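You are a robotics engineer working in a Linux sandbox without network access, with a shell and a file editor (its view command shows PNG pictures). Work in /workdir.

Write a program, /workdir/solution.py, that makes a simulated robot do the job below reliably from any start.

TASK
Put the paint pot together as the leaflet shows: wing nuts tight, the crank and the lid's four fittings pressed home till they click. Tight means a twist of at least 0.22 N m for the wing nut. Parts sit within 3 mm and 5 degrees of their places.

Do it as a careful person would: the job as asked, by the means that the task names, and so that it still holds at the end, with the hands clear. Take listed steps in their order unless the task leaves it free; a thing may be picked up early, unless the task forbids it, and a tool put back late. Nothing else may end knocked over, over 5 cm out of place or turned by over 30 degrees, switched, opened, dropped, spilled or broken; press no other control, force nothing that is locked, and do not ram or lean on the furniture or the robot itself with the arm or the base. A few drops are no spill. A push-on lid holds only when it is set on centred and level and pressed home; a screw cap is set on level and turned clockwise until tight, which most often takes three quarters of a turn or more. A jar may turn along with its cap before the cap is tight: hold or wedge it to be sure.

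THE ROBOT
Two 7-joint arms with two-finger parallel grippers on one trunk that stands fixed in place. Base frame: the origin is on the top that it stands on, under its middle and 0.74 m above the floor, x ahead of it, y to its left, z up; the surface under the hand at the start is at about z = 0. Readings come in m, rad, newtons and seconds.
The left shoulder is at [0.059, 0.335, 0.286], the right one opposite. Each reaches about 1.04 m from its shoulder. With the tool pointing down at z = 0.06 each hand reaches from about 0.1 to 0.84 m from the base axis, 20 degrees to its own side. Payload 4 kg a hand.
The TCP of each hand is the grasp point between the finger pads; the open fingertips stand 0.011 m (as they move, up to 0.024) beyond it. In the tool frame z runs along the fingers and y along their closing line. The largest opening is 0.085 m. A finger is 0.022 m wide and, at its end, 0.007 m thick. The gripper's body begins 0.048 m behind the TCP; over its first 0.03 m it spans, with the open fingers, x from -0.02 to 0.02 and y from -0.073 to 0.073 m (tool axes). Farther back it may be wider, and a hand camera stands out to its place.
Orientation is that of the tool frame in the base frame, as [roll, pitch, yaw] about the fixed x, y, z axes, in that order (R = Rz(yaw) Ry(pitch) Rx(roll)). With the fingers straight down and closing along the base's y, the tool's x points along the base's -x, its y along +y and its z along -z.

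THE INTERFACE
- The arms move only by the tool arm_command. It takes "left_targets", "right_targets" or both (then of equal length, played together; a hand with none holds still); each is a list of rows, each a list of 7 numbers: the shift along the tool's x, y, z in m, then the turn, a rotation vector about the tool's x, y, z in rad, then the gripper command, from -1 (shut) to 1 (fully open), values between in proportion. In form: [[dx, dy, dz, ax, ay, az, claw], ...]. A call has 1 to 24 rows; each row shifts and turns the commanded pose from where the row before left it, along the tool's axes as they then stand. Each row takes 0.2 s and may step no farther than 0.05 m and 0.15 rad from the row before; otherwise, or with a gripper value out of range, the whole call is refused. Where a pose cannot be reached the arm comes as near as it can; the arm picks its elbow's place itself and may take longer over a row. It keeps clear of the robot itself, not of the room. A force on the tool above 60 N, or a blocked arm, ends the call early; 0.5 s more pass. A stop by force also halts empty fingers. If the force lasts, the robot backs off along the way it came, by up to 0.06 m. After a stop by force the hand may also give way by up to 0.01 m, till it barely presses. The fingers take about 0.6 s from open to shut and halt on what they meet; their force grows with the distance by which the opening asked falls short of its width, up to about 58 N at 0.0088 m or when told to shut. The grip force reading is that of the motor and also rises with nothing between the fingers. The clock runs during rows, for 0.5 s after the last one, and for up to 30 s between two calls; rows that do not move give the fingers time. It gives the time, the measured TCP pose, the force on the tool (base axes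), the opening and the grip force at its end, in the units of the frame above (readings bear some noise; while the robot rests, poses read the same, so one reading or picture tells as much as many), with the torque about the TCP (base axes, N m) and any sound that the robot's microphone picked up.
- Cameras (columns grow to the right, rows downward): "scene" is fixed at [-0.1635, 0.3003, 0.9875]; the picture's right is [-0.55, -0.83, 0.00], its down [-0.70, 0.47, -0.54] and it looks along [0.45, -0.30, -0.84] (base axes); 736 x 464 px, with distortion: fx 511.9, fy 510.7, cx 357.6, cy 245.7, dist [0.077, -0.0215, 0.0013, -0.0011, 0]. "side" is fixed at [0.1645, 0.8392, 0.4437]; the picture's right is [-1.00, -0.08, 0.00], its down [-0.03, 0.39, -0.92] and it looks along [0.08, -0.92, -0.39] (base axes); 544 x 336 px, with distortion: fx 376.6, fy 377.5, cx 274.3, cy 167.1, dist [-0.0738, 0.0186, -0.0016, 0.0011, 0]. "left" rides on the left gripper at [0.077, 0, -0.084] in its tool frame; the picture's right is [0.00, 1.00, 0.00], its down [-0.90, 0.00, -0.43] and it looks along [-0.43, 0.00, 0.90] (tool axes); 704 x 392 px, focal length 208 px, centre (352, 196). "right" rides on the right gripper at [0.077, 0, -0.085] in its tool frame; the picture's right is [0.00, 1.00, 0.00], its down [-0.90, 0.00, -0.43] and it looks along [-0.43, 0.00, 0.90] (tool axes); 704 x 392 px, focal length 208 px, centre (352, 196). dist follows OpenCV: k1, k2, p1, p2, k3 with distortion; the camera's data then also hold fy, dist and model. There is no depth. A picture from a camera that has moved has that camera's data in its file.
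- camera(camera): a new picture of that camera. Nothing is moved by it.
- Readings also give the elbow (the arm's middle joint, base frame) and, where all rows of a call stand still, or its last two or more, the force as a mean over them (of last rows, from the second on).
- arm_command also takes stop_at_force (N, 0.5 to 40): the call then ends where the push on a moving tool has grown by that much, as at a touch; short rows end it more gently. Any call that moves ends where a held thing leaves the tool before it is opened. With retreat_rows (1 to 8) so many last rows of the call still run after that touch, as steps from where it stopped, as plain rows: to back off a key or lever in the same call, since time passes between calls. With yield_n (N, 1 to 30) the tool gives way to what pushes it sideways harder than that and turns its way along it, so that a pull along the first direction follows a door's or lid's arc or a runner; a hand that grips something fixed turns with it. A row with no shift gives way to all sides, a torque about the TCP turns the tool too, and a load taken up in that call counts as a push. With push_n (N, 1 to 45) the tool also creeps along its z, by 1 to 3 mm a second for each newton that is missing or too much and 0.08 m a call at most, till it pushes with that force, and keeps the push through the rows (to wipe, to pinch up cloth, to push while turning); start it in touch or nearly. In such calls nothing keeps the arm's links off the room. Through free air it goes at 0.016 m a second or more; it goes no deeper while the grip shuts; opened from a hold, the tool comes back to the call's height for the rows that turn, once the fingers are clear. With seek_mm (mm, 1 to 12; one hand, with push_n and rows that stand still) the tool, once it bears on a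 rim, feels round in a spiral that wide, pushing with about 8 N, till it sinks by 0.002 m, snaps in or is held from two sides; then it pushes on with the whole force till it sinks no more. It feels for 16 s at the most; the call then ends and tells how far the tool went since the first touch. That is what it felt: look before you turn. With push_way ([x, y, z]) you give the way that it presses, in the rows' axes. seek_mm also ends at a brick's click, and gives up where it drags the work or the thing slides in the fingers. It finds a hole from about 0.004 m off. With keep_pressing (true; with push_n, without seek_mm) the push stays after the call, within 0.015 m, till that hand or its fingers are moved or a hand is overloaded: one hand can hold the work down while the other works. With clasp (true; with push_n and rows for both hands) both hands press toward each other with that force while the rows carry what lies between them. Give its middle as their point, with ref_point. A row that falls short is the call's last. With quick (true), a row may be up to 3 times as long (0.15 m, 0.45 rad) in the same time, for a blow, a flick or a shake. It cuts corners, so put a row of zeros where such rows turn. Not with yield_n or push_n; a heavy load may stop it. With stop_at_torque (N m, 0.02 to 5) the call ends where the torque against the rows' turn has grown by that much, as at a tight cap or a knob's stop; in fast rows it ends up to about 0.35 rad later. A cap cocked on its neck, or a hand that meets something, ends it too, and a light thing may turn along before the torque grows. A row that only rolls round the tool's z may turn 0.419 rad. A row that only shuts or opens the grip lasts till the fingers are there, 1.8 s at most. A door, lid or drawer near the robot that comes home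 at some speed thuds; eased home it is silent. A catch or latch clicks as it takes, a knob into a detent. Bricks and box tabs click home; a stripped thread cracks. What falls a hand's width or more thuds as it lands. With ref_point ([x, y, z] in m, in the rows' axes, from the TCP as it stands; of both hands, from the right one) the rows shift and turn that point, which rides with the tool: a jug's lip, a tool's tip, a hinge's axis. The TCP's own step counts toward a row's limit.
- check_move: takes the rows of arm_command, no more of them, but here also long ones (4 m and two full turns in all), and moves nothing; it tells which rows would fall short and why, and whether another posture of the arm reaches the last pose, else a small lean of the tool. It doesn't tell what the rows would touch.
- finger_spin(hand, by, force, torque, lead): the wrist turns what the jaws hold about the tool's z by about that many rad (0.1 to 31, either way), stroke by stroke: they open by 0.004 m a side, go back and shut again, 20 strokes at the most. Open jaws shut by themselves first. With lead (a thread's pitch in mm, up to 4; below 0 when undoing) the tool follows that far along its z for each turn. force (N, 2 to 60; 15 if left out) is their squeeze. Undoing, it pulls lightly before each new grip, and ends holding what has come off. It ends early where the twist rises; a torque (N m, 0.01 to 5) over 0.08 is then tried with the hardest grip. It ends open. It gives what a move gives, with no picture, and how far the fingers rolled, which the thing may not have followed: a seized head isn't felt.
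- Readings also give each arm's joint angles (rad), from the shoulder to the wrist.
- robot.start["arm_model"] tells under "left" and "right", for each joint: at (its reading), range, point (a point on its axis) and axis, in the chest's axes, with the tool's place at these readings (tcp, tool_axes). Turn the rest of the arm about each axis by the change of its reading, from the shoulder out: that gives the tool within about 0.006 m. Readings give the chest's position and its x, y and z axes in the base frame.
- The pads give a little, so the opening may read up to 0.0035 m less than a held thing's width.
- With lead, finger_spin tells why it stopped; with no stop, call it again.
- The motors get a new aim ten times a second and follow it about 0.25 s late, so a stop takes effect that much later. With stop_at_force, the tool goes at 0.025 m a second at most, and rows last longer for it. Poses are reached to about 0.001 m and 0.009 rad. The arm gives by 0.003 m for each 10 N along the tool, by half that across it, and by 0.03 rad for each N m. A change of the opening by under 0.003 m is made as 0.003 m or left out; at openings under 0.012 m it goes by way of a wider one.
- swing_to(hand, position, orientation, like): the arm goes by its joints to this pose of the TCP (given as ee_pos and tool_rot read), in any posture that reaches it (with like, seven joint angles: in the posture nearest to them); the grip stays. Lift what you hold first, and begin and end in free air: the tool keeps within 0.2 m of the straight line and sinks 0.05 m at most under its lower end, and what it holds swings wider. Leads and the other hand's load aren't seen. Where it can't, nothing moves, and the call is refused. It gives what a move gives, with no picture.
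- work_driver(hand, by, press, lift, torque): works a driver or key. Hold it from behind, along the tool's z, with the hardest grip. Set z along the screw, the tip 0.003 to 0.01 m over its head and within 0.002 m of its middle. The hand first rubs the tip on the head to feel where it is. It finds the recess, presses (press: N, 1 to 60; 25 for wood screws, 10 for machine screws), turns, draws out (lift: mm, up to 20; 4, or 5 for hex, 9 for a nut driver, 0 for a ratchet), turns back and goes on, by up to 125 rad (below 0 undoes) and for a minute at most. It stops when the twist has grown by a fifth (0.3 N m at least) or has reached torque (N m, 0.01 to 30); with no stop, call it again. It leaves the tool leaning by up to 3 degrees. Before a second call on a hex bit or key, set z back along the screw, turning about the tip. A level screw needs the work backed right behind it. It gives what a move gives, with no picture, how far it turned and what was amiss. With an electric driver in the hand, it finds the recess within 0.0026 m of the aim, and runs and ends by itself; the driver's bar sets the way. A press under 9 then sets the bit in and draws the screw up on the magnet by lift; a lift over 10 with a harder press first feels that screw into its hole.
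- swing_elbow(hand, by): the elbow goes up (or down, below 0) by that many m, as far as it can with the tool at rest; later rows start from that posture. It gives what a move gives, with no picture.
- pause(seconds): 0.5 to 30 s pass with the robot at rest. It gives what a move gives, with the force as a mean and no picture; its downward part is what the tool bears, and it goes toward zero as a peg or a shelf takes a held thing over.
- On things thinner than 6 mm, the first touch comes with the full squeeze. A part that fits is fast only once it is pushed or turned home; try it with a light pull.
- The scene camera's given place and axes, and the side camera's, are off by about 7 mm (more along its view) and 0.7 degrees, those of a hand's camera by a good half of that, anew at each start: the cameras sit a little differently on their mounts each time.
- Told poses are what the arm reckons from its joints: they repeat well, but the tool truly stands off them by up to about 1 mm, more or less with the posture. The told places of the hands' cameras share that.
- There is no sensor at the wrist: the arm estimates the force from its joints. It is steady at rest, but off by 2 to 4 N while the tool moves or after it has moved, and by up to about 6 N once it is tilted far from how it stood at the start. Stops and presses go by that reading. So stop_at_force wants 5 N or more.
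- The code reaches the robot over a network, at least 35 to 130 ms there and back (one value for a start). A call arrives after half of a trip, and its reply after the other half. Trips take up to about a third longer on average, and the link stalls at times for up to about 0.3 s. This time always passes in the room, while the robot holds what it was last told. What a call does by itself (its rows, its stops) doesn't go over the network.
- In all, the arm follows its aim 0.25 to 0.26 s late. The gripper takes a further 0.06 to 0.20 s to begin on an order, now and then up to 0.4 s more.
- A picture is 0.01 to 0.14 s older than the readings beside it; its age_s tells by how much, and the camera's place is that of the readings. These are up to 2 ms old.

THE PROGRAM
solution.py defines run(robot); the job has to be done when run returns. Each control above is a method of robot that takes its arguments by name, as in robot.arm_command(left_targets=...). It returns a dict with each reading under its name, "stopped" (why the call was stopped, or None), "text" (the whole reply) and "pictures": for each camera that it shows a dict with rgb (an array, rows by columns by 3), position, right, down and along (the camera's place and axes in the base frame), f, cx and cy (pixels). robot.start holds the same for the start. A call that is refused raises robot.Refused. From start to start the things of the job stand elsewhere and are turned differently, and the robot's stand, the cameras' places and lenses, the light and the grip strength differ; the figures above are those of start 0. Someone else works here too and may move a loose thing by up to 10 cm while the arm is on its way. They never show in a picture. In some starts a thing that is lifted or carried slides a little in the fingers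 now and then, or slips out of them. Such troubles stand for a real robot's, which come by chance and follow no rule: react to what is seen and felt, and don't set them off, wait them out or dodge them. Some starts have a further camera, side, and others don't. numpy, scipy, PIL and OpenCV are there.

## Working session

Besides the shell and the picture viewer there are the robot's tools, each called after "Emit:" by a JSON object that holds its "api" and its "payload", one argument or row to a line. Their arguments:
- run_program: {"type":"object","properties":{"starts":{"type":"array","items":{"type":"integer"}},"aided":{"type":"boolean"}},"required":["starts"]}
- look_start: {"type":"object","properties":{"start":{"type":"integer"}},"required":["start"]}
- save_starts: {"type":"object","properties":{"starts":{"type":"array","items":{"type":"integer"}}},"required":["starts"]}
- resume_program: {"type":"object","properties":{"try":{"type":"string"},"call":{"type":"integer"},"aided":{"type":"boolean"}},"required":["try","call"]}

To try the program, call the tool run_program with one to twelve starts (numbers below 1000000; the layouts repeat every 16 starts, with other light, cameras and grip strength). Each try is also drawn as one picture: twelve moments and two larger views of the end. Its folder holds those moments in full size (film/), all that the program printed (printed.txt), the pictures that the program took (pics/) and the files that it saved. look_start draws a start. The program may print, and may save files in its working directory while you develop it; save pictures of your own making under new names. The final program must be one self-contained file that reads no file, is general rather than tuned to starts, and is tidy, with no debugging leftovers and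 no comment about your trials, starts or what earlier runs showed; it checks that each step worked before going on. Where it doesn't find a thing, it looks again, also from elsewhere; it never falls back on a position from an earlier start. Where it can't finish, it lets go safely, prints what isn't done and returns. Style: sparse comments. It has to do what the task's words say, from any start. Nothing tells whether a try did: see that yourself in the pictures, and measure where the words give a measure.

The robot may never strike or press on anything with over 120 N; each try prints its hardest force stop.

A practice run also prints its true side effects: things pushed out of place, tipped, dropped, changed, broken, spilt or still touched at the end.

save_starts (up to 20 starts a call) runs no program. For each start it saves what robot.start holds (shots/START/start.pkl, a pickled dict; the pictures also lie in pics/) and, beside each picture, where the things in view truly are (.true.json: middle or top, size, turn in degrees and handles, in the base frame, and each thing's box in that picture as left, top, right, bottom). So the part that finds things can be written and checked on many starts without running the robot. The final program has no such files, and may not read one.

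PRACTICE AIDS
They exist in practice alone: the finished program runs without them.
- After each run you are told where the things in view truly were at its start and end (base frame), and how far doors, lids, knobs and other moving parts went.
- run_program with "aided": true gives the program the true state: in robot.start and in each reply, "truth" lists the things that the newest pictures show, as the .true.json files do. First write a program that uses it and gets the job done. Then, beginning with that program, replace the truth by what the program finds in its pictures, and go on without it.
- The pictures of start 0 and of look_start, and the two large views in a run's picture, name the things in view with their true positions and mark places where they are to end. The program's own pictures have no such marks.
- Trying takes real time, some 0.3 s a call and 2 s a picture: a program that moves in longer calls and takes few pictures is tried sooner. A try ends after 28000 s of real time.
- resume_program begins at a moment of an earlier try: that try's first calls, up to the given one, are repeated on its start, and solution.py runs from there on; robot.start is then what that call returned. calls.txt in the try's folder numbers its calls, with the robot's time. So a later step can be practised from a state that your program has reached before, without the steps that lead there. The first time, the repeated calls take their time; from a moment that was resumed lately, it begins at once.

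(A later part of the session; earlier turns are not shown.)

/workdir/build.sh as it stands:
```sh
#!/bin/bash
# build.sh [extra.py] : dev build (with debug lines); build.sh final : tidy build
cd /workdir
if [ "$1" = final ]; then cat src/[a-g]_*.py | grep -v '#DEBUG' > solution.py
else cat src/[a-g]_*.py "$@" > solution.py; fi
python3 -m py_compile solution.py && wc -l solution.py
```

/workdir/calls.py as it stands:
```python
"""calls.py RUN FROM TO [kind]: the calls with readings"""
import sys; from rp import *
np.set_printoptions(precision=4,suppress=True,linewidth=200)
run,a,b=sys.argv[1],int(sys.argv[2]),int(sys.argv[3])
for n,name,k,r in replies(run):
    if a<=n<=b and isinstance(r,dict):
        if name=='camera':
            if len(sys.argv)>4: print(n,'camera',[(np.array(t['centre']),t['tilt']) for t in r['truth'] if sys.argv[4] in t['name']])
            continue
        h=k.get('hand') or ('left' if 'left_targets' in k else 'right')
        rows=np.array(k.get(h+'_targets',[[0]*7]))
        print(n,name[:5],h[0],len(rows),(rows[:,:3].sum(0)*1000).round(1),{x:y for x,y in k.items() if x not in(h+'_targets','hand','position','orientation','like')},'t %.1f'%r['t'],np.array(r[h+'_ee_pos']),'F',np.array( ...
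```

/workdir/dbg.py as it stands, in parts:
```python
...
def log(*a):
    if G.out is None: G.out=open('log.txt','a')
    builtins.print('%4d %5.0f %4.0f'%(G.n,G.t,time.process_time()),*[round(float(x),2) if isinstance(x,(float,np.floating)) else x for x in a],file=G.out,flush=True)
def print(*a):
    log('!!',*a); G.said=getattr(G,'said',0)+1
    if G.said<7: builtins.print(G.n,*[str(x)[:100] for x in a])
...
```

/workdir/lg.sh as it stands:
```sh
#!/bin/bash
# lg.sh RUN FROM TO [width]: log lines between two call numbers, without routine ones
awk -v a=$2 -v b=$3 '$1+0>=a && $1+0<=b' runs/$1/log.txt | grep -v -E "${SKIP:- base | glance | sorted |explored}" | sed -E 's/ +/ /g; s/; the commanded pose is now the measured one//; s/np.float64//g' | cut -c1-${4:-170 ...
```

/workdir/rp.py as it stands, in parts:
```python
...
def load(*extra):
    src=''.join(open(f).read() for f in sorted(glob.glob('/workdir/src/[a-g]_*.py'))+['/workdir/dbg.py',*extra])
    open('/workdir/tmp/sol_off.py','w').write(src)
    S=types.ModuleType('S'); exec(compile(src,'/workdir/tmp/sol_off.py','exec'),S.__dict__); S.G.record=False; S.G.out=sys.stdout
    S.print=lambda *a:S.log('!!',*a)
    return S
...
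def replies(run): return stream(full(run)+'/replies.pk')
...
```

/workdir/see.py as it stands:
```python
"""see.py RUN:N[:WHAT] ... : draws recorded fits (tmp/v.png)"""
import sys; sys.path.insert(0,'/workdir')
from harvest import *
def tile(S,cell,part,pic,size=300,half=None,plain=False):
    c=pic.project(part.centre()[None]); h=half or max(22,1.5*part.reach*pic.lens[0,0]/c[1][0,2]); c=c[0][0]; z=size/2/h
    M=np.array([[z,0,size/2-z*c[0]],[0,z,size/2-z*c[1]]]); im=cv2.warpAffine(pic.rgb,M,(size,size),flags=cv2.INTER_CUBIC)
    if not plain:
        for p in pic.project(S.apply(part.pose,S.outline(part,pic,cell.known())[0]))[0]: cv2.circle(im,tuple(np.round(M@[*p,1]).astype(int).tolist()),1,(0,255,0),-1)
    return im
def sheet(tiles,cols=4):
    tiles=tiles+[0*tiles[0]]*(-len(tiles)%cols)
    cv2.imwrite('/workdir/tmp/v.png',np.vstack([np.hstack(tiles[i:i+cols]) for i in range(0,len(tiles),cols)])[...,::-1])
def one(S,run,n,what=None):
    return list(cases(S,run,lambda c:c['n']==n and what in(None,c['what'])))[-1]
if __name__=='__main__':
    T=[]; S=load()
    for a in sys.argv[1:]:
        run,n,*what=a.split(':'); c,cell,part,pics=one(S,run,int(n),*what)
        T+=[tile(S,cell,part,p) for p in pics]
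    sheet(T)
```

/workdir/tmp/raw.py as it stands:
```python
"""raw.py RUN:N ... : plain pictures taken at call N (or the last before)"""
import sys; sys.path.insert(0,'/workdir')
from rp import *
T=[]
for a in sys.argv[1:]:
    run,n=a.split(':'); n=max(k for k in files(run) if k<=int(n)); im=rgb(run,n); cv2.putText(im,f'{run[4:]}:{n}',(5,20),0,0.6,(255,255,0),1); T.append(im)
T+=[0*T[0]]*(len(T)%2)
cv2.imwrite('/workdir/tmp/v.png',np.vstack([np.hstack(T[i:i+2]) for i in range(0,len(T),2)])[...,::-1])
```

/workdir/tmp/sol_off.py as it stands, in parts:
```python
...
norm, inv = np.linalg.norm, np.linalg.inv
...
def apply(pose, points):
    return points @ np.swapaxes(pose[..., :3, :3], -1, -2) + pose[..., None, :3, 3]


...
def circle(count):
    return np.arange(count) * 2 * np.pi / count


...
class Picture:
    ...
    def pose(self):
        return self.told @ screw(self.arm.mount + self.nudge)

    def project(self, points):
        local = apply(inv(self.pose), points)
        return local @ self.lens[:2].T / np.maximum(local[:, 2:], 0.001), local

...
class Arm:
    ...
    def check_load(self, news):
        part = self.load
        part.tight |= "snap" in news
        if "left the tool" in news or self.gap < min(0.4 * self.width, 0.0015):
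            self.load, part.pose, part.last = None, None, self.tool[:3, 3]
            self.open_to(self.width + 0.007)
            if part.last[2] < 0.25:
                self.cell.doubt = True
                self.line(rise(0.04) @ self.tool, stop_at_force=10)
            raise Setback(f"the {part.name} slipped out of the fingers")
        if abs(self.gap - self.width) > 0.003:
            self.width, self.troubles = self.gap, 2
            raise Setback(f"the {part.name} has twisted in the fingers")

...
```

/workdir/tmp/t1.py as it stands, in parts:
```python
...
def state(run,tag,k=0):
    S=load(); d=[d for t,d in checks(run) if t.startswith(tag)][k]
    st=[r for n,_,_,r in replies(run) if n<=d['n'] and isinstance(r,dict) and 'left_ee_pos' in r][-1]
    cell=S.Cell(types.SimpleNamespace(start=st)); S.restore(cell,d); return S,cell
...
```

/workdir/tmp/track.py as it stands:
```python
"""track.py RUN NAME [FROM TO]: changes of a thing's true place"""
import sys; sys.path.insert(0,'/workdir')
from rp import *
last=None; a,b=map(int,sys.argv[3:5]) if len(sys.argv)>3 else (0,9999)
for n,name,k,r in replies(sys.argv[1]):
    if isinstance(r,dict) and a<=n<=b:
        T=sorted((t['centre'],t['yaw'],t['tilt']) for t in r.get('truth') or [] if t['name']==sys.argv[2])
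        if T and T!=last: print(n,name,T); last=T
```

```bash
cd /workdir; ./lg.sh 029_start46 425 482 180; cd tmp; python3 track.py 029_start46 'wing nut' 0 482 | cut -c1-200 | tail -22; cd ..; python3 tmp/raw.py 029_start46:520 029_start46:521 029_start46:540 029_start46:602
```

```text
 427 738 138 turn nut 1 290 max 0.38 median 0.25
 427 738 142 confirm nut 1 [ 0.205 -0.077 0.02 ] 0.44 [[0.4, 0.33], [0.48, 0.46]] err [ 6.7 -0.4 0.1] tilt 37/90
 454 818 169 confirm nut 1 [0.166 0.345 0.02 ] 0.88 [[0.84, 0.79], [0.89, 0.83]] err [ 0.1 -0.1 -0.2] tilt 90/90
 454 818 169 holds nut 1 aside 445.8 high -115.5 lean 90.2
 454 818 176 pick nut 1 left cost 3.7 tilts [45. 45.] open 52 touch True
 458 838 176 hover nut 1 [0.166 0.344 0.02 ] 0.65 0.77 err [-0.3 -1. -0.2] tilt 90/90
 461 843 176 touch dz -0.3
 463 845 176 gripped nut 1 gap 31.2 of 35.9
 467 856 177 lowered nut 1 above 5.4 [-3.3 -1.2 5.2] True
 471 860 177 == CHECK nut 1 2
 478 870 179 confirm nut 1 [0.418 0.122 0.019] 0.82 [[0.83, 0.8], [0.77, 0.82]] err [ 0.2 -0. -0.3] tilt 116/116
 478 870 179 holds nut 1 aside 277.5 high -111.1 lean 116.1
 478 870 181 detour [50. 6.5 5.8 6.2 50. 50. 6.2 6.7 50. 6.7 7.2 50. ]
 478 870 181 pick nut 1 left cost 7.9 tilts [4. 4.] open 53 touch True
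 481 880 181 hover nut 1 [0.419 0.122 0.019] 0.95 0.77 err [ 0.6 0.4 -0.3] tilt 116/116
0 start [([0.101, -0.051, 0.008], 104.0, 90), ([0.166, 0.345, 0.02], -56.0, 90), ([0.198, -0.077, 0.02], -79.0, 90)]
383 arm_command [([0.1, -0.051, 0.008], 100.0, 92), ([0.166, 0.345, 0.02], -56.0, 90), ([0.198, -0.077, 0.02], -79.0, 90)]
384 arm_command [([0.124, -0.059, 0.089], 101.0, 93), ([0.166, 0.345, 0.02], -56.0, 90), ([0.198, -0.077, 0.02], -79.0, 90)]
385 swing_to [([0.126, -0.058, 0.349], 101.0, 93), ([0.166, 0.345, 0.02], -56.0, 90), ([0.198, -0.077, 0.02], -79.0, 90)]
386 swing_to [([0.166, 0.345, 0.02], -56.0, 90), ([0.198, -0.077, 0.02], -79.0, 90), ([0.244, -0.095, 0.223], -30.0, 3)]
387 swing_to [([0.166, 0.345, 0.02], -56.0, 90), ([0.198, -0.077, 0.02], -79.0, 90), ([0.244, -0.095, 0.183], -30.0, 3)]
389 swing_to [([0.166, 0.345, 0.02], -56.0, 90), ([0.198, -0.077, 0.02], -79.0, 90), ([0.244, -0.095, 0.183], -30.0, 4)]
392 camera [([0.166, 0.345, 0.02], -56.0, 90), ([0.198, -0.077, 0.02], -79.0, 90), ([0.245, -0.095, 0.183], -30.0, 4)]
393 camera [([0.166, 0.345, 0.02], -56.0, 90), ([0.198, -0.077, 0.02], -79.0, 90), ([0.244, -0.095, 0.183], -30.0, 4)]
394 arm_command [([0.166, 0.345, 0.02], -56.0, 90), ([0.198, -0.077, 0.02], -79.0, 90), ([0.245, -0.096, 0.185], -31.0, 4)]
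395 arm_command [([0.166, 0.345, 0.02], -56.0, 90), ([0.198, -0.077, 0.02], -79.0, 90), ([0.258, -0.107, 0.131], -143.0, 116)]
463 arm_command [([0.163, 0.345, 0.02], -45.0, 87), ([0.198, -0.077, 0.02], -79.0, 90), ([0.258, -0.107, 0.131], -143.0, 116)]
464 arm_command [([0.163, 0.345, 0.105], -45.0, 87), ([0.198, -0.077, 0.02], -79.0, 90), ([0.258, -0.107, 0.131], -143.0, 116)]
465 swing_to [([0.198, -0.077, 0.02], -79.0, 90), ([0.258, -0.107, 0.131], -143.0, 116), ([0.418, 0.124, 0.09], -14.0, 87)]
466 arm_command [([0.198, -0.077, 0.02], -79.0, 90), ([0.258, -0.107, 0.131], -143.0, 116), ([0.418, 0.125, 0.045], -14.0, 87)]
467 arm_command [([0.198, -0.077, 0.02], -79.0, 90), ([0.258, -0.107, 0.131], -143.0, 116), ([0.418, 0.125, 0.02], -14.0, 87)]
468 arm_command [([0.198, -0.077, 0.02], -79.0, 90), ([0.258, -0.107, 0.131], -143.0, 116), ([0.418, 0.125, 0.021], -14.0, 87)]
469 arm_command [([0.198, -0.077, 0.02], -79.0, 90), ([0.258, -0.107, 0.131], -143.0, 116), ([0.418, 0.122, 0.019], -19.0, 114)]
470 arm_command [([0.198, -0.077, 0.02], -79.0, 90), ([0.258, -0.107, 0.131], -143.0, 116), ([0.418, 0.122, 0.019], -19.0, 116)]
```

View /workdir/tmp/v.png

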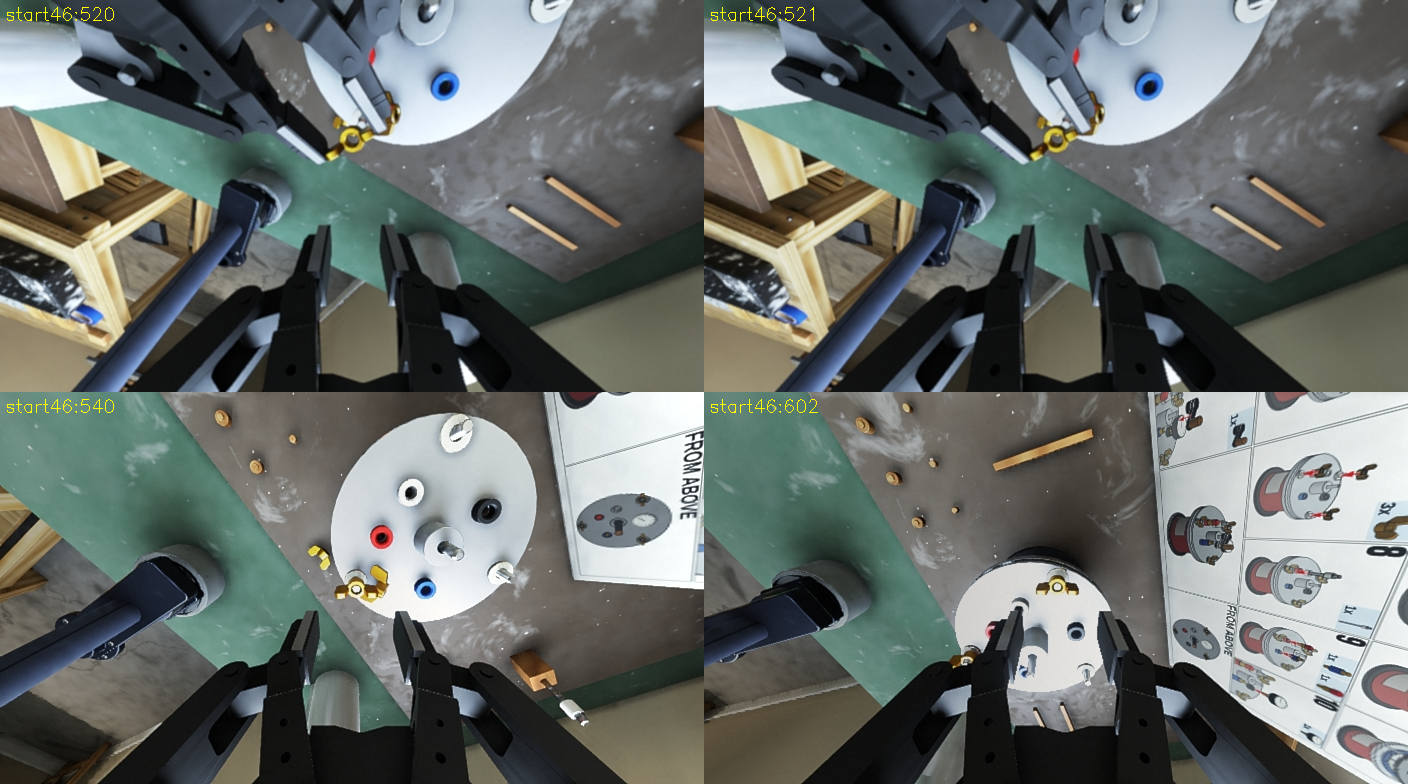

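```bash
cd /workdir; for r in runs/02[6-9]_*; do n=$(grep -c gripped $r/log.txt 2>/dev/null); echo "$(basename $r) picks=$n: $(grep -E '!!.*(slipped|twisted)' $r/log.txt 2>/dev/null | sed -E 's/^ *([0-9]+).*the (.*) (slipped|has twisted).*/\1:\2:\3/; s/has twisted/TW/; s/slipped/S/' | tr '\n' ' ')"; done; ./lg.sh 029_start46 372 427 180; python3 calls.py 029_start46 380 397
```

```text
026_start0 picks=11: 
026_start1 picks=13: 112:stirrer:S 
026_start2 picks=15: 154:gasket:S 
026_start3 picks=3: 
026_start4 picks=8: 
026_start5 picks=16: 
027_start5 picks=: 
028_start10 picks=18: 
028_start11 picks=12: 
028_start12 picks=12: 
028_start13 picks=15: 
028_start14 picks=12: 
028_start15 picks=12: 345:nut 1:S 
028_start4 picks=18: 151:gasket:S 
028_start5 picks=14: 483:nut 2:S 620:nut 2:S 
028_start6 picks=15: 
028_start7 picks=12: 564:nut 3:S 
028_start8 picks=17: 
028_start9 picks=1: 
029_start32 picks=18: 112:stirrer:S 272:lid:S 478:nut 1:TW 481:nut 1:S 740:nut 1:S 
029_start33 picks=16: 347:nut 1:S 
029_start34 picks=16: 
029_start35 picks=19: 
029_start37 picks=18: 
029_start38 picks=21: 495:nut 2:S 607:nut 3:S 
029_start39 picks=12: 
029_start41 picks=20: 
029_start43 picks=20: 346:nut 1:S 381:nut 1:S 
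029_start44 picks=21: 
029_start46 picks=13: 397:nut 1:S 
029_start47 picks=14: 
 374 631 118 confirm nut 1 [ 0.101 -0.052 0.008] 0.85 [[0.85, 0.81], [0.87, 0.81]] err [ 0.4 -0.7 -0.2] tilt 90/90
 374 631 118 holds nut 1 aside 149.8 high -126.7 lean 90.0
 374 631 127 pick nut 1 left cost 7.1 tilts [18. 75.] open 53 touch True
 378 648 127 hover nut 1 [ 0.102 -0.051 0.008] 0.89 0.82 err [ 0.6 -0.2 -0.2] tilt 90/90
 381 653 127 touch dz -0.5
 383 655 127 gripped nut 1 gap 36.9 of 36.6
 393 680 129 held nut 1 [ 0.245 -0.095 0.183] 0.77 [[0.83, 0.8], [0.71, 0.74]] slid [ 0.3 0. -1. 0. -0.1 -0. ] err [ 1.1 -0.1 0.4] tilt 0/4
 395 683 129 >> arm_command [] stopped in row 1 (left hand): the held thing left the tool
 397 686 129 !! nut 1: the nut 1 slipped out of the fingers
 405 699 130 == CHECK nut 1 1
 411 707 131 turn nut 1 120 max 0.21 median 0.15
 411 707 132 confirm nut 1 [ 0.199 -0.076 0.02 ] 0.93 [[0.84, 0.65], [0.0, 0.0]] err [ 0.7 1.2 -0.2] tilt 90/90
 411 707 134 confirm nut 1 [ 0.199 -0.076 0.02 ] 0.91 [[0.81, 0.63], [0.0, 0.0]] err [ 0.8 1.4 -0.2] tilt 90/90
 427 738 138 turn nut 1 290 max 0.38 median 0.25
 427 738 142 confirm nut 1 [ 0.205 -0.077 0.02 ] 0.44 [[0.4, 0.33], [0.48, 0.46]] err [ 6.7 -0.4 0.1] tilt 37/90
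380 arm_c l 2 [ 0. -0. 36.] {'stop_at_force': 8} t 651.1 [ 0.1095 -0.0533  0.0315] F [-0.7 -1.4  0.5] gap 0.0528 
381 arm_c l 5 [-1.3 -0.9  8.8] {'stop_at_force': 6} t 652.6 [ 0.1091 -0.0538  0.0277] F [-0.9 -0.1  3. ] gap 0.0528 stopped in row 5 (left hand): 
382 arm_c l 1 [0.6 0.6 0.7] {} t 653.3 [ 0.1085 -0.0531  0.0275] F [ 0.  -1.3  1.5] gap 0.0528 
383 arm_c l 1 [0. 0. 0.] {} t 655.0 [ 0.1084 -0.0536  0.0287] F [ 0.5 -1.5  5. ] gap 0.0369 
384 arm_c l 3 [  0.2  -0.1 -86.4] {'stop_at_force': 20} t 659.0 [ 0.1327 -0.0615  0.1098] F [-1.  -1.   0.5] gap 0.0369 
385 swing l 1 [0 0 0] {} t 662.5 [ 0.134  -0.061   0.3699] F [-0.6 -1.   0.7] gap 0.0369 
386 swing l 1 [0 0 0] {} t 672.8 [ 0.2522 -0.0756  0.2304] F [-3.6 -3.9  5.6] gap 0.0369 
387 swing l 1 [0 0 0] {} t 673.9 [ 0.2519 -0.0759  0.1899] F [-4.4 -3.2  5.1] gap 0.0369 
389 swing r 1 [0 0 0] {} t 679.2 [ 0.2102 -0.1141  0.2505] F [-1.8 -1.   0.1] gap 0.0293 
390 pause r 1 [0 0 0] {'seconds': 0.5} t 680.2 [ 0.2105 -0.1142  0.2506] F [-1.9 -1.   0.1] gap 0.0293 
394 arm_c l 1 [-1.9  0.1 -1. ] {'stop_at_force': 12} t 681.7 [ 0.2521 -0.076   0.1926] F [-4.5 -3.4  5.3] gap 0.0369 
395 arm_c l 1 [24.1  0.1  6.7] {'stop_at_force': 12} t 682.7 [ 0.2519 -0.076   0.1775] F [-3.1 -4.2  4.1] gap 0.0 stopped in row 1 (left hand): 
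396 arm_c l 1 [0. 0. 0.] {} t 683.9 [ 0.2521 -0.076   0.1775] F [-3.1 -4.2  3.9] gap 0.0435 
397 arm_c l 2 [-38.6   0.1 -10.4] {'stop_at_force': 10} t 686.0 [ 0.2516 -0.0756  0.2172] F [-3.7 -3.7  3.6] gap 0.0435 
```

```bash
cd /workdir; python3 tmp/raw.py 029_start39:742 029_start39:746 029_start39:783 029_start39:786
```

```text
(no output)
```

View /workdir/tmp/v.png

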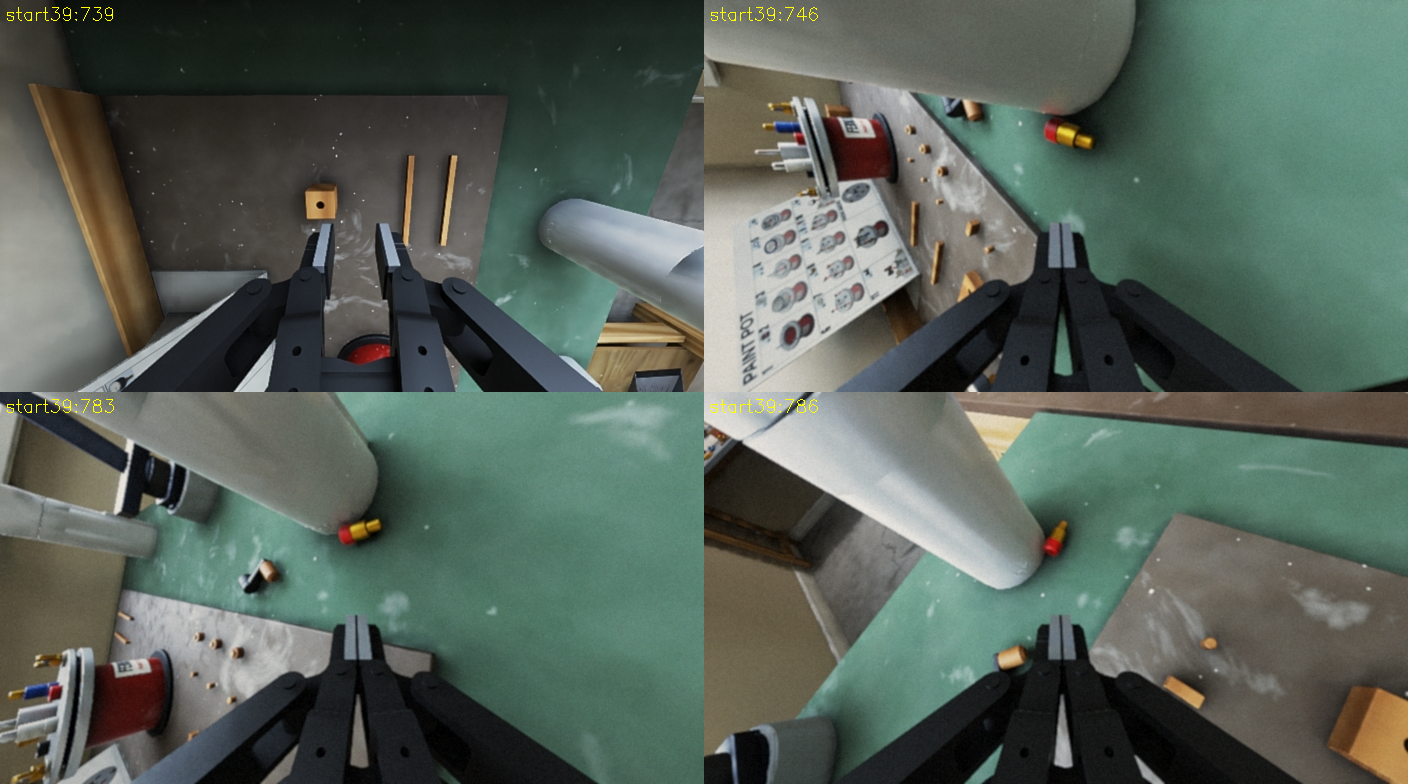

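```bash
cd /workdir; cat tmp/picks.py; cat harvest.py; python3 tmp/picks.py nut '02[89]_*' | cut -c1-190
```

```text
import sys,glob,re
for pat in sys.argv[2:]:
  for f in sorted(glob.glob(f'/workdir/runs/{pat}/log.txt')):
    L=[re.sub(r' +',' ',l.strip()) for l in open(f)]; out=[]
    for i,l in enumerate(L):
        if f' pick {sys.argv[1]}' in l:
            rest=[m for m in L[:i] if ' confirm ' in m][-1].split('tilt')[-1].strip()
            j=next((j for j in range(i+1,len(L)) if '== CHECK' in L[j]),len(L)); seg=' '.join(L[i:j])
            g=re.search(r'gap ([\d.]+) of ([\d.]+)',seg); res=re.findall(r'!! [^:]*: (?:the )?(.{0,22})',seg)
            out.append('%s %s t%s%s g%s %s'%(l.split()[0],rest,re.search(r'tilts \[ ?(.*?)\]',l)[1].replace('.','').replace('  ',' ').replace(' ','/'),'T' if 'True' in l else '',g and g[2],res[0] if res else 'ok' if 'sits' in seg else 'laid'))
    print(f.split('/')[-2],' | '.join(out))
"""harvest.py RUN...: replays runs with their own program and saves vision cases (RUN/cases.pk); cases(S,glob) loads them"""
import sys,inspect,io; sys.path.insert(0,'/workdir')
from rp import *
def harvest(run):
    S=types.ModuleType('S'); exec(compile(open(full(run)+'/solution.py').read(),'old','exec'),S.__dict__); S.G.record=False; S.print=lambda *a:0
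    S.G.out=io.StringIO(); S.G.stop=None; out=[]; nominal={}; seen=set()
    op=S.Arm.picture
    def picture(arm):
        p=op(arm); p.n=S.G.n; return p
    S.Arm.picture=picture
    oc=S.close_on
    def close_on(arm,part,move): nominal[part.name]=S.inv(move.grasp); return oc(arm,part,move)
    S.close_on=close_on
    def rep(cell,part,w,*a):
        if w not in('held','confirm','sits','hover','wings') or part.pose is None: return
        f=inspect.currentframe().f_back
        while not({'pictures','picture'}&set(f.f_locals)): f=f.f_back
        L=f.f_locals; P=L.get('pictures') or [L['picture']]
        out.append(dict(run=full(run),n=S.G.n,what=w,name=part.name,dump=pickle.loads(pickle.dumps(S.dump(cell))),state={k:v for k,v in cell.state.items() if k not in('pictures','truth')},
            pics=[(p.arm.name,p.n,p.spheres) for p in P],truth=S.G.truth.copy(),nominal=nominal.get(part.name)))
    S.report=rep
    cell=S.Cell(S.Proxy(Replay(run,0 if not S.G.resume else replies(run)[1][0]-1)))
    if S.G.resume: S.restore(cell,pickle.loads(base64.b64decode(S.G.resume)))
    try: S.work(cell)
    except End as e: print(run,e)
    except Exception as e: print(run,repr(e))
    pickle.dump(out,open(full(run)+'/cases.pk','wb')); print(run,len(out))
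def cases(S,pattern,keep=lambda c:True):
    for f in sorted(glob.glob('/workdir/runs/%s/cases.pk'%pattern)):
        R=None
        L=stream(f)
        for c in L[0] if isinstance(L[0],list) else L:
            c['run']=os.path.dirname(f)
            if not keep(c): continue
            R=R or {n:r for n,nm,_,r in replies(c['run']) if nm=='camera'}
            cell=S.Cell(types.SimpleNamespace(start=c['state'])); S.restore(cell,c['dump']); S.G.truth=c['truth']; S.G.n=c['n']
            P=[]
            for h,n,sp in c['pics']:
                p=S.Picture(cell.arms[h=='right'],dict(R[n]['pictures'][h],rgb=rgb(c['run'],n)),sp); p.spheres=sp; P.append(p)
            yield c,cell,cell.parts[c['name']],P
def error(S,c,part):
    T=c['truth'].get(part.kind); t=min(T,key=lambda t:np.linalg.norm(part.centre()-t['centre']))
    return np.r_[(part.centre()-t['centre'])*1000,np.degrees(S.lean(part.pose))-t['tilt']]
if __name__=='__main__':
    for r in sys.argv[1:]: harvest(r)
028_start10 353 90/90 t31/60T g36.6 ok | 412 90/90 t15/15 g35.2 fingers missed the nut | 430 34/140 t20/15 g35.2 fingers missed the nut | 448 90/90 t45/45 g37.2 ok | 509 90/90 t16/19 g21.5 l
028_start11 348 90/90 t45/45T g37.2 ok | 413 90/90 t16/19 g21.5 laid | 437 116/116 t41/75T g37.2 ok | 499 90/90 t16/75T g36.6 ok
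028_start12 
028_start13 334 90/90 t15/4T g21.5 laid | 356 116/116 t41/75T g37.2 ok | 424 90/90 t45/45T g36.6 ok | 485 90/90 t17/75T g36.6 ok
028_start14 
028_start15 335 90/90 t1/4 g21.5 nut 1 slipped out of t | 361 116/116 t4/4T g37.2 laid | 384 116/116 t41/75T g37.2 ok | 475 90/90 t13/11 g21.5 laid | 496 90/90 t15/75T g35.2 nut 2 isn't seen
028_start4 364 90/90 t45/45T g36.6 ok | 440 90/90 t1/4 g21.5 laid | 462 116/116 t6/4T g37.2 laid | 485 116/116 t41/75T g37.2 ok | 548 90/90 t16/19 g21.5 laid | 572 90/90 t16/75T g36.6 ok
028_start5 338 90/90 t18/19T g21.5 laid | 368 116/116 t41/75T g37.2 ok | 430 90/90 t15/75T g35.2 ok | 473 2/0 t2/0 g35.2 nut 2 slipped out of t | 546 90/90 t14/11 g21.5 laid | 570 116/116 t4
028_start6 336 90/90 t3/0T g35.2 fingers missed the nut | 352 116/116 t11/11T g37.2 laid | 374 116/116 t56/60T gNone fingers met something  | 390 116/116 t56/60T gNone fingers met something 
028_start7 426 90/90 t31/60T g36.6 ok | 486 90/90 t30/60T g36.6 ok | 551 90/90 t45/45 g36.6 nut 3 slipped out of t | 582 0/0 t0/0 g36.6 ok
028_start8 345 90/90 t15/4T g21.5 laid | 367 116/115 t56/60T gNone fingers met something  | 384 116/115 t56/60T g37.2 ok | 446 90/90 t15/11T g21.5 laid | 471 116/115 t4/4T g37.2 laid | 496 1
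028_start9 
029_start32 453 90/90 t18/75T g36.6 nut 1 has twisted in t | 509 90/90 t30/60T g37.2 pot isn't where it was | 571 0/0 t0/0 g37.2 pot isn't where it was | 627 0/0 t0/0 g37.2 pot isn't where i
029_start33 334 90/90 t30/60 g37.2 nut 1 slipped out of t | 363 90/90 t1/4 g21.5 laid | 385 116/116 t56/60T g37.2 ok | 447 90/90 t13/11 g21.5 laid | 471 90/90 t16/75T g36.6 ok | 533 90/90 t3
029_start34 345 90/90 t15/75 g37.2 ok | 406 90/90 t16/75T g36.6 ok | 468 90/90 t45/45 g36.6 ok
029_start35 338 90/90 t60/34 g37.2 laid | 364 116/116 t56/60T g37.2 ok | 429 116/115 t19/19T gNone no free way for the le | 439 116/115 t15/15T g37.1 laid | 463 116/116 t41/75T g37.2 ok | 52
029_start37 335 90/90 t2/4 g21.5 laid | 358 90/90 t31/60T g36.6 ok | 421 90/90 t46/45T g36.6 ok | 487 90/90 t17/19 g21.5 laid | 511 116/115 t4/4T g37.2 laid | 535 116/116 t56/60T g37.2 ok
029_start38 395 90/90 t45/45T g36.6 ok | 457 90/90 t17/19 g21.5 laid | 481 116/116 t4/4T g37.2 nut 2 slipped out of t | 518 116/116 t56/60T g37.2 ok | 578 90/90 t6/9 g36.6 fingers missed the
029_start39 334 90/90 t30/60T g37.2 ok | 398 90/90 t31/60T g36.6 ok | 459 90/90 t45/45T g36.6 ok
029_start41 411 90/90 t30/60T g37.2 ok | 469 90/90 t1/4 g21.5 laid | 490 90/90 t30/60T g36.6 ok | 558 72/74 t30/45T g36.6 ok
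029_start43 335 90/90 t2/4 g21.5 nut 1 slipped out of t | 370 90/90 t6/19 g21.5 nut 1 slipped out of t | 404 116/116 t4/4T g37.2 laid | 426 116/116 t56/60T g37.2 ok | 488 90/90 t45/45 g37.2 
029_start44 338 90/90 t0/0 g24.2 laid | 360 90/90 t31/60 g36.6 fingers missed the nut | 377 116/116 t0/0 g25.2 laid | 400 116/116 t0/0T g27.5 laid | 424 116/116 t11/11T g37.2 laid | 448 116/
029_start46 374 90/90 t18/75T g36.6 nut 1 slipped out of t | 454 90/90 t45/45T g35.9 laid | 478 116/116 t4/4T g37.2 laid | 501 116/115 t56/60T g37.2 ok | 565 90/90 t17/75T g36.6 ok | 825 63/
029_start47 341 90/90 t1/4 g21.5 laid | 362 90/90 t45/45T g36.6 ok | 422 90/85 t0/0 g36.6 laid | 443 116/116 t41/75T g37.2 ok | 504 90/90 t30/60T g36.6 ok
```

```bash
cd /workdir; cat > tmp/slips.py <<'E'
import sys,glob,re; sys.path.insert(0,'/workdir')
from rp import *
from scipy.spatial.transform import Rotation as Ro
np.set_printoptions(precision=1,suppress=True,linewidth=200)
for f in sorted(glob.glob('/workdir/runs/02[89]_*/log.txt')):
    run=os.path.dirname(f); L=[re.sub(r' +',' ',l.strip()) for l in open(f)]; R={n:(nm,k,r) for n,nm,k,r in replies(run)}
    for i,l in enumerate(L):
        m=re.match(r'(\d+) .* gripped nut \d gap ([\d.]+) of ([\d.]+)',l)
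        if not m: continue
        n0=int(m[1]); j=next((j for j in range(i+1,len(L)) if '== CHECK' in L[j]),len(L)-1); seg=L[i:j]
        p=[x for x in L[:i] if ' pick nut' in x][-1]; hand='left' if ' left ' in p else 'right'
        bad=[x for x in seg if 'left the tool' in x or 'twisted' in x]
        if 'missed' in ' '.join(seg): continue
        end=int(bad[0].split()[0]) if bad else int(([x for x in seg if 'lowered' in x] or [seg[-1]])[0].split()[0])
        def rel(n):
            r=R[n][2]
            if not isinstance(r,dict) or f'{hand}_ee_pos' not in r: return None
            T=[t for t in r.get('truth') or [] if t['name']=='wing nut']
            if not T: return None
            t=min(T,key=lambda t:np.linalg.norm(np.array(t['centre'])-r[f'{hand}_ee_pos']))
            return Ro.from_euler('xyz',r[f'{hand}_tool_rot']).inv().apply(np.array(t['centre'])-r[f'{hand}_ee_pos'])*1000
        a=rel(n0+1); b=next((x for x in map(rel,range(end-1,n0,-1)) if x is not None),None)
        if bad or len(sys.argv)>1: print(os.path.basename(run)[1:],n0,m[2],m[3],re.search(r'tilts \[ ?(.*?)\]',p)[1],a,b,'LOST +%d %s %.0fs'%(end-n0,R[end][0],R[end][2]['t']-R[n0][2]['t']) if bad else '')
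E
python3 tmp/slips.py all | awk '{print}' | sort -k4,4 -k6,6 | cut -c1-120
```

```text
28_start15 482 20.9 21.5 13. 11. [-3.4  1.4 19.7] [-2.3  0.9 19.3] 
28_start5 555 20.9 21.5 14. 11. [-2.5  0.7 18.9] [-2.6 -0.  19.1] 
28_start8 455 21.3 21.5 15. 11. [-0.7 -1.1 19.2] [-0.7 -0.6 18.8] 
29_start33 456 20.8 21.5 13. 11. [-2.8 -0.4 19. ] [-2.8 -1.2 19.1] 
28_start10 518 21.3 21.5 16. 19. [-0.3 -1.  20.6] [ 0.5  0.2 20.8] 
28_start11 420 21.2 21.5 16. 19. [-1.7 -0.5 20.7] [-1.4  1.1 21.2] 
28_start4 555 21.3 21.5 16. 19. [ 0.2 -0.1 20.6] [ 0.1  0.1 21.5] 
28_start5 348 21.1 21.5 18. 19. [ 1.8  0.1 19.4] [ 0.6  0.3 19.6] 
28_start6 537 21.3 21.5 17. 19. [ 1.1  0.  20.7] [ 0.7  0.3 21.5] 
29_start37 496 21.2 21.5 17. 19. [ 1.1  2.1 21.1] [-0.4  0.6 21. ] 
29_start38 466 21.1 21.5 17. 19. [-0.2  0.2 20. ] [ 0.1 -0.5 20.3] 
29_start43 377 21.2 21.5 6. 19. [ 1.3 -0.3 19.4] [ 1.3 -0.3 19.4] LOST +2 swing_to 15s
29_start43 561 21.2 21.5 17. 19. [ 0.  -0.4 21.3] [ 0.2 -0.2 20.9] 
28_start13 342 21.1 21.5 15. 4. [-0.3 -0.3 18.9] [-0.2 -0.8 18.9] 
28_start15 343 21.2 21.5 1. 4. [ 12.3  -7.2 106.5] None LOST +1 arm_command 1s
28_start4 447 21.3 21.5 1. 4. [-0.7 -0.7 18.6] [-0.1 -0.5 19.3] 
28_start8 353 21.3 21.5 15. 4. [ 0.5 -0.2 18.6] [ 0.5 -0.5 19.1] 
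29_start33 370 21.1 21.5 1. 4. [ 0.4 -0.2 19.3] [ 1.  -0.4 19.2] 
29_start37 343 21.2 21.5 2. 4. [-0.   0.1 19.4] [-2.3  0.1 19.7] 
29_start41 476 21.3 21.5 1. 4. [-0.2 -0.2 18.9] [ 0.2  0.4 19.2] 
29_start43 342 21.2 21.5 2. 4. [ 0.2  0.3 19.9] [ 0.2  0.3 19.9] LOST +2 swing_to 11s
29_start47 348 21.1 21.5 1. 4. [ 1.5 -0.6 18.8] [ 1.  -0.5 19.1] 
29_start32 737 14.9 21.6 0. 0. [-2.8 24.3 54.5] None LOST +1 arm_command 2s
29_start44 345 15.9 24.2 0. 0. [-8.2  5.6 18.8] [-8.3  5.9 18.8] 
29_start44 385 16.3 25.2 0. 0. [-9.   5.1 18.4] [-9.3  5.7 17.8] 
29_start44 409 23.7 27.5 0. 0. [-0.7 -1.5 16.4] [-0.2 -1.1 16.5] 
28_start5 481 36.0 35.2 2. 0. [-3.2 -0.6 87.4] None LOST +1 arm_command 1s
28_start15 505 36.0 35.2 15. 75. [-1.1  0.4 17.3] [1.3 0.2 5.8] 
28_start5 439 36.0 35.2 15. 75. [ 2.5  0.6 17.9] [ 2.6  0.8 17.9] 
29_start46 463 31.2 35.9 45. 45. [ 3.6 -2.8 19.5] [ 3.9 -3.  19. ] 
28_start7 589 36.8 36.6 0. 0. [ 3.8  0.6 24. ] [ 3.6  0.6 23.7] 
29_start47 429 36.5 36.6 0. 0. [ 2.4  1.7 15.9] [ 3.7  0.3 15.9] 
28_start13 432 36.7 36.6 45. 45. [ 3.5 -0.5 23.7] [ 2.8 -0.2 24.2] 
28_start4 372 36.7 36.6 45. 45. [ 3.6  0.  23.1] [ 3.2 -0.3 23.1] 
28_start7 560 36.8 36.6 45. 45. [ 3.4  0.2 24.7] [ 2.4  0.4 24.7] LOST +3 swing_to 6s
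28_start8 567 36.7 36.6 45. 45. [-3.2 -0.4 24.2] [-3.8  0.3 23.7] 
29_start34 476 36.7 36.6 45. 45. [ 3.3 -0.9 24.5] [ 3.8 -0.2 24.8] 
29_start37 432 36.8 36.6 46. 45. [-3.4 -0.6 24.5] [-3.  -0.5 24.1] 
29_start38 404 36.8 36.6 45. 45. [ 3.3  0.2 24.3] [ 2.8  0.3 23.4] 
29_start39 467 36.8 36.6 45. 45. [ 2.5  0.7 24.7] [ 2.9 -0.1 24.7] 
29_start41 567 36.7 36.6 30. 45. [ 1.1  0.  25. ] [ 0.8 -0.2 24.6] 
29_start47 370 36.8 36.6 45. 45. [ 4.6  0.  22.5] [ 4.1  0.1 22.6] 
28_start10 361 36.7 36.6 31. 60. [ 2.2  0.2 22.3] [ 1.1  0.2 21.7] 
28_start10 543 36.7 36.6 31. 60. [-1.6 -0.1 22.7] [-1.3 -0.1 22.4] 
28_start6 478 36.9 36.6 31. 60. [ 1.3 -0.6 22.4] [ 0.9 -0.6 22.9] 
28_start7 435 36.8 36.6 31. 60. [-1.7 -0.2 22.7] [-1.4  0.2 21.5] 
28_start7 496 36.8 36.6 30. 60. [ 0.7 -0.9 22.4] [ 0.5 -0.1 22.8] 
29_start33 544 36.7 36.6 31. 60. [ 2.7 -0.5 21.9] [ 2.1 -0.4 21.9] 
29_start37 367 36.8 36.6 31. 60. [-2.3 -0.3 21.9] [-1.6  0.5 22.3] 
29_start39 406 36.8 36.6 31. 60. [ 1.3  0.  22.4] [ 2.   0.6 22.2] 
29_start41 499 36.7 36.6 30. 60. [ 2.7  0.6 20.8] [ 2.9 -0.7 21.8] 
29_start47 515 36.8 36.6 30. 60. [-0.8  0.3 22.1] [-1.1  0.2 21.8] 
28_start11 508 36.9 36.6 16. 75. [-1.1 -0.3 20.3] [-1.2  0.9 21.5] 
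28_start13 494 36.7 36.6 17. 75. [-0.8  1.4 20.6] [-0.7  0.1 20.1] 
28_start4 580 36.7 36.6 16. 75. [ 1.2 -0.1 20.4] [ 1.4  0.2 20.5] 
28_start6 562 36.9 36.6 16. 75. [ 1.2  0.2 20.6] [ 1.3 -0.  20.1] 
29_start32 462 36.7 36.6 18. 75. [-0.6  0.1 22. ] [ 0.5 -0.8 20.6] LOST +16 arm_command 30s
29_start33 479 36.7 36.6 16. 75. [ 2.3 -0.2 20.7] [ 2.6  0.2 20.9] 
29_start34 416 36.7 36.6 16. 75. [-1.9  1.2 20.4] [-0.7 -0.7 19.8] 
29_start35 534 36.9 36.6 17. 75. [-0.7  0.2 20.6] [-0.5  0.2 20.7] 
29_start44 536 36.6 36.6 16. 75. [ 2.9 -0.5 20.2] [ 2.1 -0.5 19.7] 
29_start46 383 36.9 36.6 18. 75. [ 2.2  0.8 22.6] [ 1.8  0.4 22.5] LOST +12 arm_command 28s
29_start46 573 36.9 36.6 17. 75. [-2.1 -0.1 20.7] [-1.8 -0.5 20.3] 
29_start35 447 36.9 37.1 15. 15. [ 5.2  1.2 18.2] [ 5.6  1.8 18. ] 
29_start32 578 36.5 37.2 0. 0. [ 0.2  0.5 17.9] [-0.3  0.3 17.1] 
29_start32 634 36.5 37.2 0. 0. [-0.3  0.1 16.8] [-0.3 -0.4 16. ] 
29_start32 693 36.5 37.2 0. 0. [-0.8 -0.5 17.2] [-0.6 -0.2 16.8] 
29_start32 715 36.5 37.2 0. 0. [ 0.5 -0.2 16. ] [ 0.8  0.2 16.3] 
28_start6 360 36.9 37.2 11. 11. [ 1.8 -0.1 18.1] [ 3.1  0.8 17.4] 
29_start38 604 36.8 37.2 11. 11. [14.9  0.2 52. ] None LOST +1 arm_command 2s
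29_start44 433 36.6 37.2 11. 11. [-2.3  0.1 18.4] [-3.  -0.1 17.7] 
29_start35 347 36.9 37.2 60. 34. [-11.    0.3  14.4] [-10.9   0.4  14.8] 
28_start15 369 36.7 37.2 4. 4. [ 5.5 -0.6 16.8] [ 4.8  0.7 16.3] 
28_start4 470 36.7 37.2 6. 4. [ 9.2  0.6 17.9] [ 9.8 -0.1 17.4] 
28_start5 578 36.8 37.2 4. 4. [-9.1  0.7 17. ] [-9.3  1.  17. ] 
28_start8 480 36.7 37.2 4. 4. [-7.3 -0.8 16. ] [-8.1  0.8 15.7] 
29_start37 520 36.8 37.2 4. 4. [ 5.9 -0.2 16.5] [ 5.9 -0.2 16.6] 
29_start38 491 36.8 37.2 4. 4. [ 2.5 -0.3 17.6] [ 2.5 -0.3 17.6] LOST +2 swing_to 13s
29_start43 412 36.8 37.2 4. 4. [13.9  0.2 15.7] [15.6 -0.1 15.1] 
29_start46 486 36.9 37.2 4. 4. [-4.8  0.6 16.7] [-4.4 -1.1 17. ] 
28_start10 457 36.7 37.2 45. 45. [-2.4 -0.3 22.1] [-2.5 -0.1 23.1] 
28_start11 359 36.9 37.2 45. 45. [ 0.9  0.5 24.1] [-0.2 -0.1 23.6] 
29_start43 498 36.8 37.2 45. 45. [ 4.   0.6 23. ] [ 3.6  0.4 23.4] 
28_start5 600 36.8 37.2 56. 60. [-2.6 -0.2 23.9] [-3.2 -0.7 21.8] LOST +19 arm_command 27s
28_start6 413 36.9 37.2 56. 60. [-4.4  0.1 24.7] [-4.7 -0.5 25.6] 
28_start8 392 36.7 37.2 56. 60. [-4.8 -0.3 25.9] [-5.2  0.8 25.2] 
29_start32 518 36.5 37.2 30. 60. [ 1.5 -0.4 20.5] [ 1.1  0.4 20.7] 
29_start33 343 36.7 37.2 30. 60. [-0.1 -0.2 23.9] [ 0.3 -0.1 23.6] LOST +3 swing_to 9s
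29_start33 394 36.7 37.2 56. 60. [-2.2 -0.1 23.9] [ 0.5  0.2 25.1] 
29_start35 374 36.9 37.2 56. 60. [-2.2 -0.1 24.7] [-2.3  0.2 25. ] 
29_start37 544 36.8 37.2 56. 60. [-2.2 -0.4 23.3] [-2.8  0.4 24.4] 
29_start38 526 36.8 37.2 56. 60. [-2.5  0.7 24.5] [-2.9 -0.5 24.5] 
29_start39 344 36.8 37.2 30. 60. [ 0.5 -0.2 20.6] [-0.1  0.  21. ] 
29_start41 419 36.7 37.2 30. 60. [-0.2  0.3 21.5] [ 0.1 -0.5 20.7] 
29_start43 434 36.8 37.2 56. 60. [-2.   0.1 23.7] [-1.1 -0.3 24.8] 
29_start44 457 36.6 37.2 56. 60. [-1.7 -0.1 25.5] [-1.8 -0.1 25.4] 
29_start44 597 36.6 37.2 30. 60. [-0.5 -0.4 22.9] [-0.3 -0.3 23.5] 
29_start46 510 36.9 37.2 56. 60. [-1.9  0.2 24.8] [-2.  -0.4 24.8] 
28_start11 446 36.9 37.2 41. 75. [-1.  -0.5 22.1] [-1.5 -0.3 22.4] 
28_start13 366 36.7 37.2 41. 75. [-1.   0.6 22.1] [-1.4 -0.2 21.8] 
28_start15 393 36.7 37.2 41. 75. [-2.1  0.6 20.9] [-1.8 -0.3 21.7] 
28_start4 494 36.7 37.2 41. 75. [-1.8  0.2 23. ] [-2.3  0.  23. ] 
28_start5 377 36.8 37.2 41. 75. [-1.9  0.6 21.8] [-0.8 -0.4 22.8] 
28_start8 505 36.7 37.2 41. 75. [-1.2 -0.1 22.1] [-1.9  0.1 22.3] 
29_start32 770 36.7 37.2 41. 75. [ 1.4  0.2 23.7] [-0.3  0.4 23.6] 
29_start34 352 36.7 37.2 15. 75. [ 0.4  0.6 19.1] [ 1.8 -0.2 18.9] 
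29_start35 472 36.9 37.2 41. 75. [-1.4  0.4 22.1] [-1.2 -0.5 21.9] 
29_start38 661 36.8 37.2 41. 75. [-1.7 -0.5 22.7] [-2.2  0.  22.7] 
29_start43 586 36.8 37.2 41. 75. [-0.9  0.5 22.8] [-0.8 -0.4 23.1] 
29_start47 451 36.8 37.2 41. 75. [ 3.  -0.6 22. ] [ 3.   0.1 22.2] 
29_start38 638 37.1 37.5 0. 0. [ 3.6  1.1 16.1] [ 3.8  1.5 16.4] 
```

```bash
cd /workdir; cat > tmp/col.py <<'E'
import sys; sys.path.insert(0,'/workdir')
from see import *
S=load(); c,cell,part,pics=one(S,'029_start39',786,'confirm'); c2,cell2,_,p2=one(S,'029_start39',746,'confirm')
print(part.pose.round(4), S.apply(part.pose,np.array([[0,0,0],[0,0,.038]])))
print(cell.state.get('arm_model') if 'arm_model' in cell.state else replies('029_start39')[0][3]['arm_model']['left'])
T=[]
for p in pics+p2:
    im=p.rgb.copy()
    for r,col in((.046,(255,0,0)),(.055,(0,0,255))):
      for z in (0,.05,.1,.15):
        a=S.circle(120); P=np.c_[.06+r*np.cos(a),.33+r*np.sin(a),0*a+z]
        px,l=p.project(P)
        for q in px[l[:,2]>.02]: cv2.circle(im,tuple(np.round(q).astype(int).tolist()),0,col,-1)
    T.append(im)
sheet(T,2)
E
python3 tmp/col.py | cut -c1-700
```

```text
[[ 0.7152  0.6604  0.2288  0.1039]
 [ 0.119   0.2076 -0.971   0.3876]
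 [-0.6888  0.7216  0.0698  0.0066]
 [ 0.      0.      0.      1.    ]] [[0.1039 0.3876 0.0066]
 [0.1126 0.3507 0.0093]]
{'at': [0.38607, 0.43843, 0.82188, 1.36973, -0.31765, 1.468, -2.72167], 'range': [[-3.05433, 3.05433], [-2.19911, 2.19911], [-3.05433, 3.05433], [0.03491, 2.53073], [-3.05433, 3.05433], [-2.04204, 2.04204], [-3.05433, 3.05433]], 'point': [[0.06, 0.33, -0.1283], [0.062, 0.335, 0.0], [0.1471, 0.3073, 0.1905], [0.2322, 0.268, 0.379], [0.4238, 0.3469, 0.3557], [0.5201, 0.3897, 0.3449], [0.5201, 0.3896, 0.1774]], 'axis': [[0.0, 0.0, -1.0], [0.3766, 0.9264, 0.0], [0.3932, -0.1598, 0.9055], [-0.358, 0.8804, 0.3109], [0.9084, 0.4055, -0.1023], [-0.4076, 0.9132, 0.0002], [0.0001, 0.0003, -1.0]], 'slides': [False, False, False, False, False, False, False], 'tcp': [0.5202, 0.3896, 0.0354], 'tool_axes':
```

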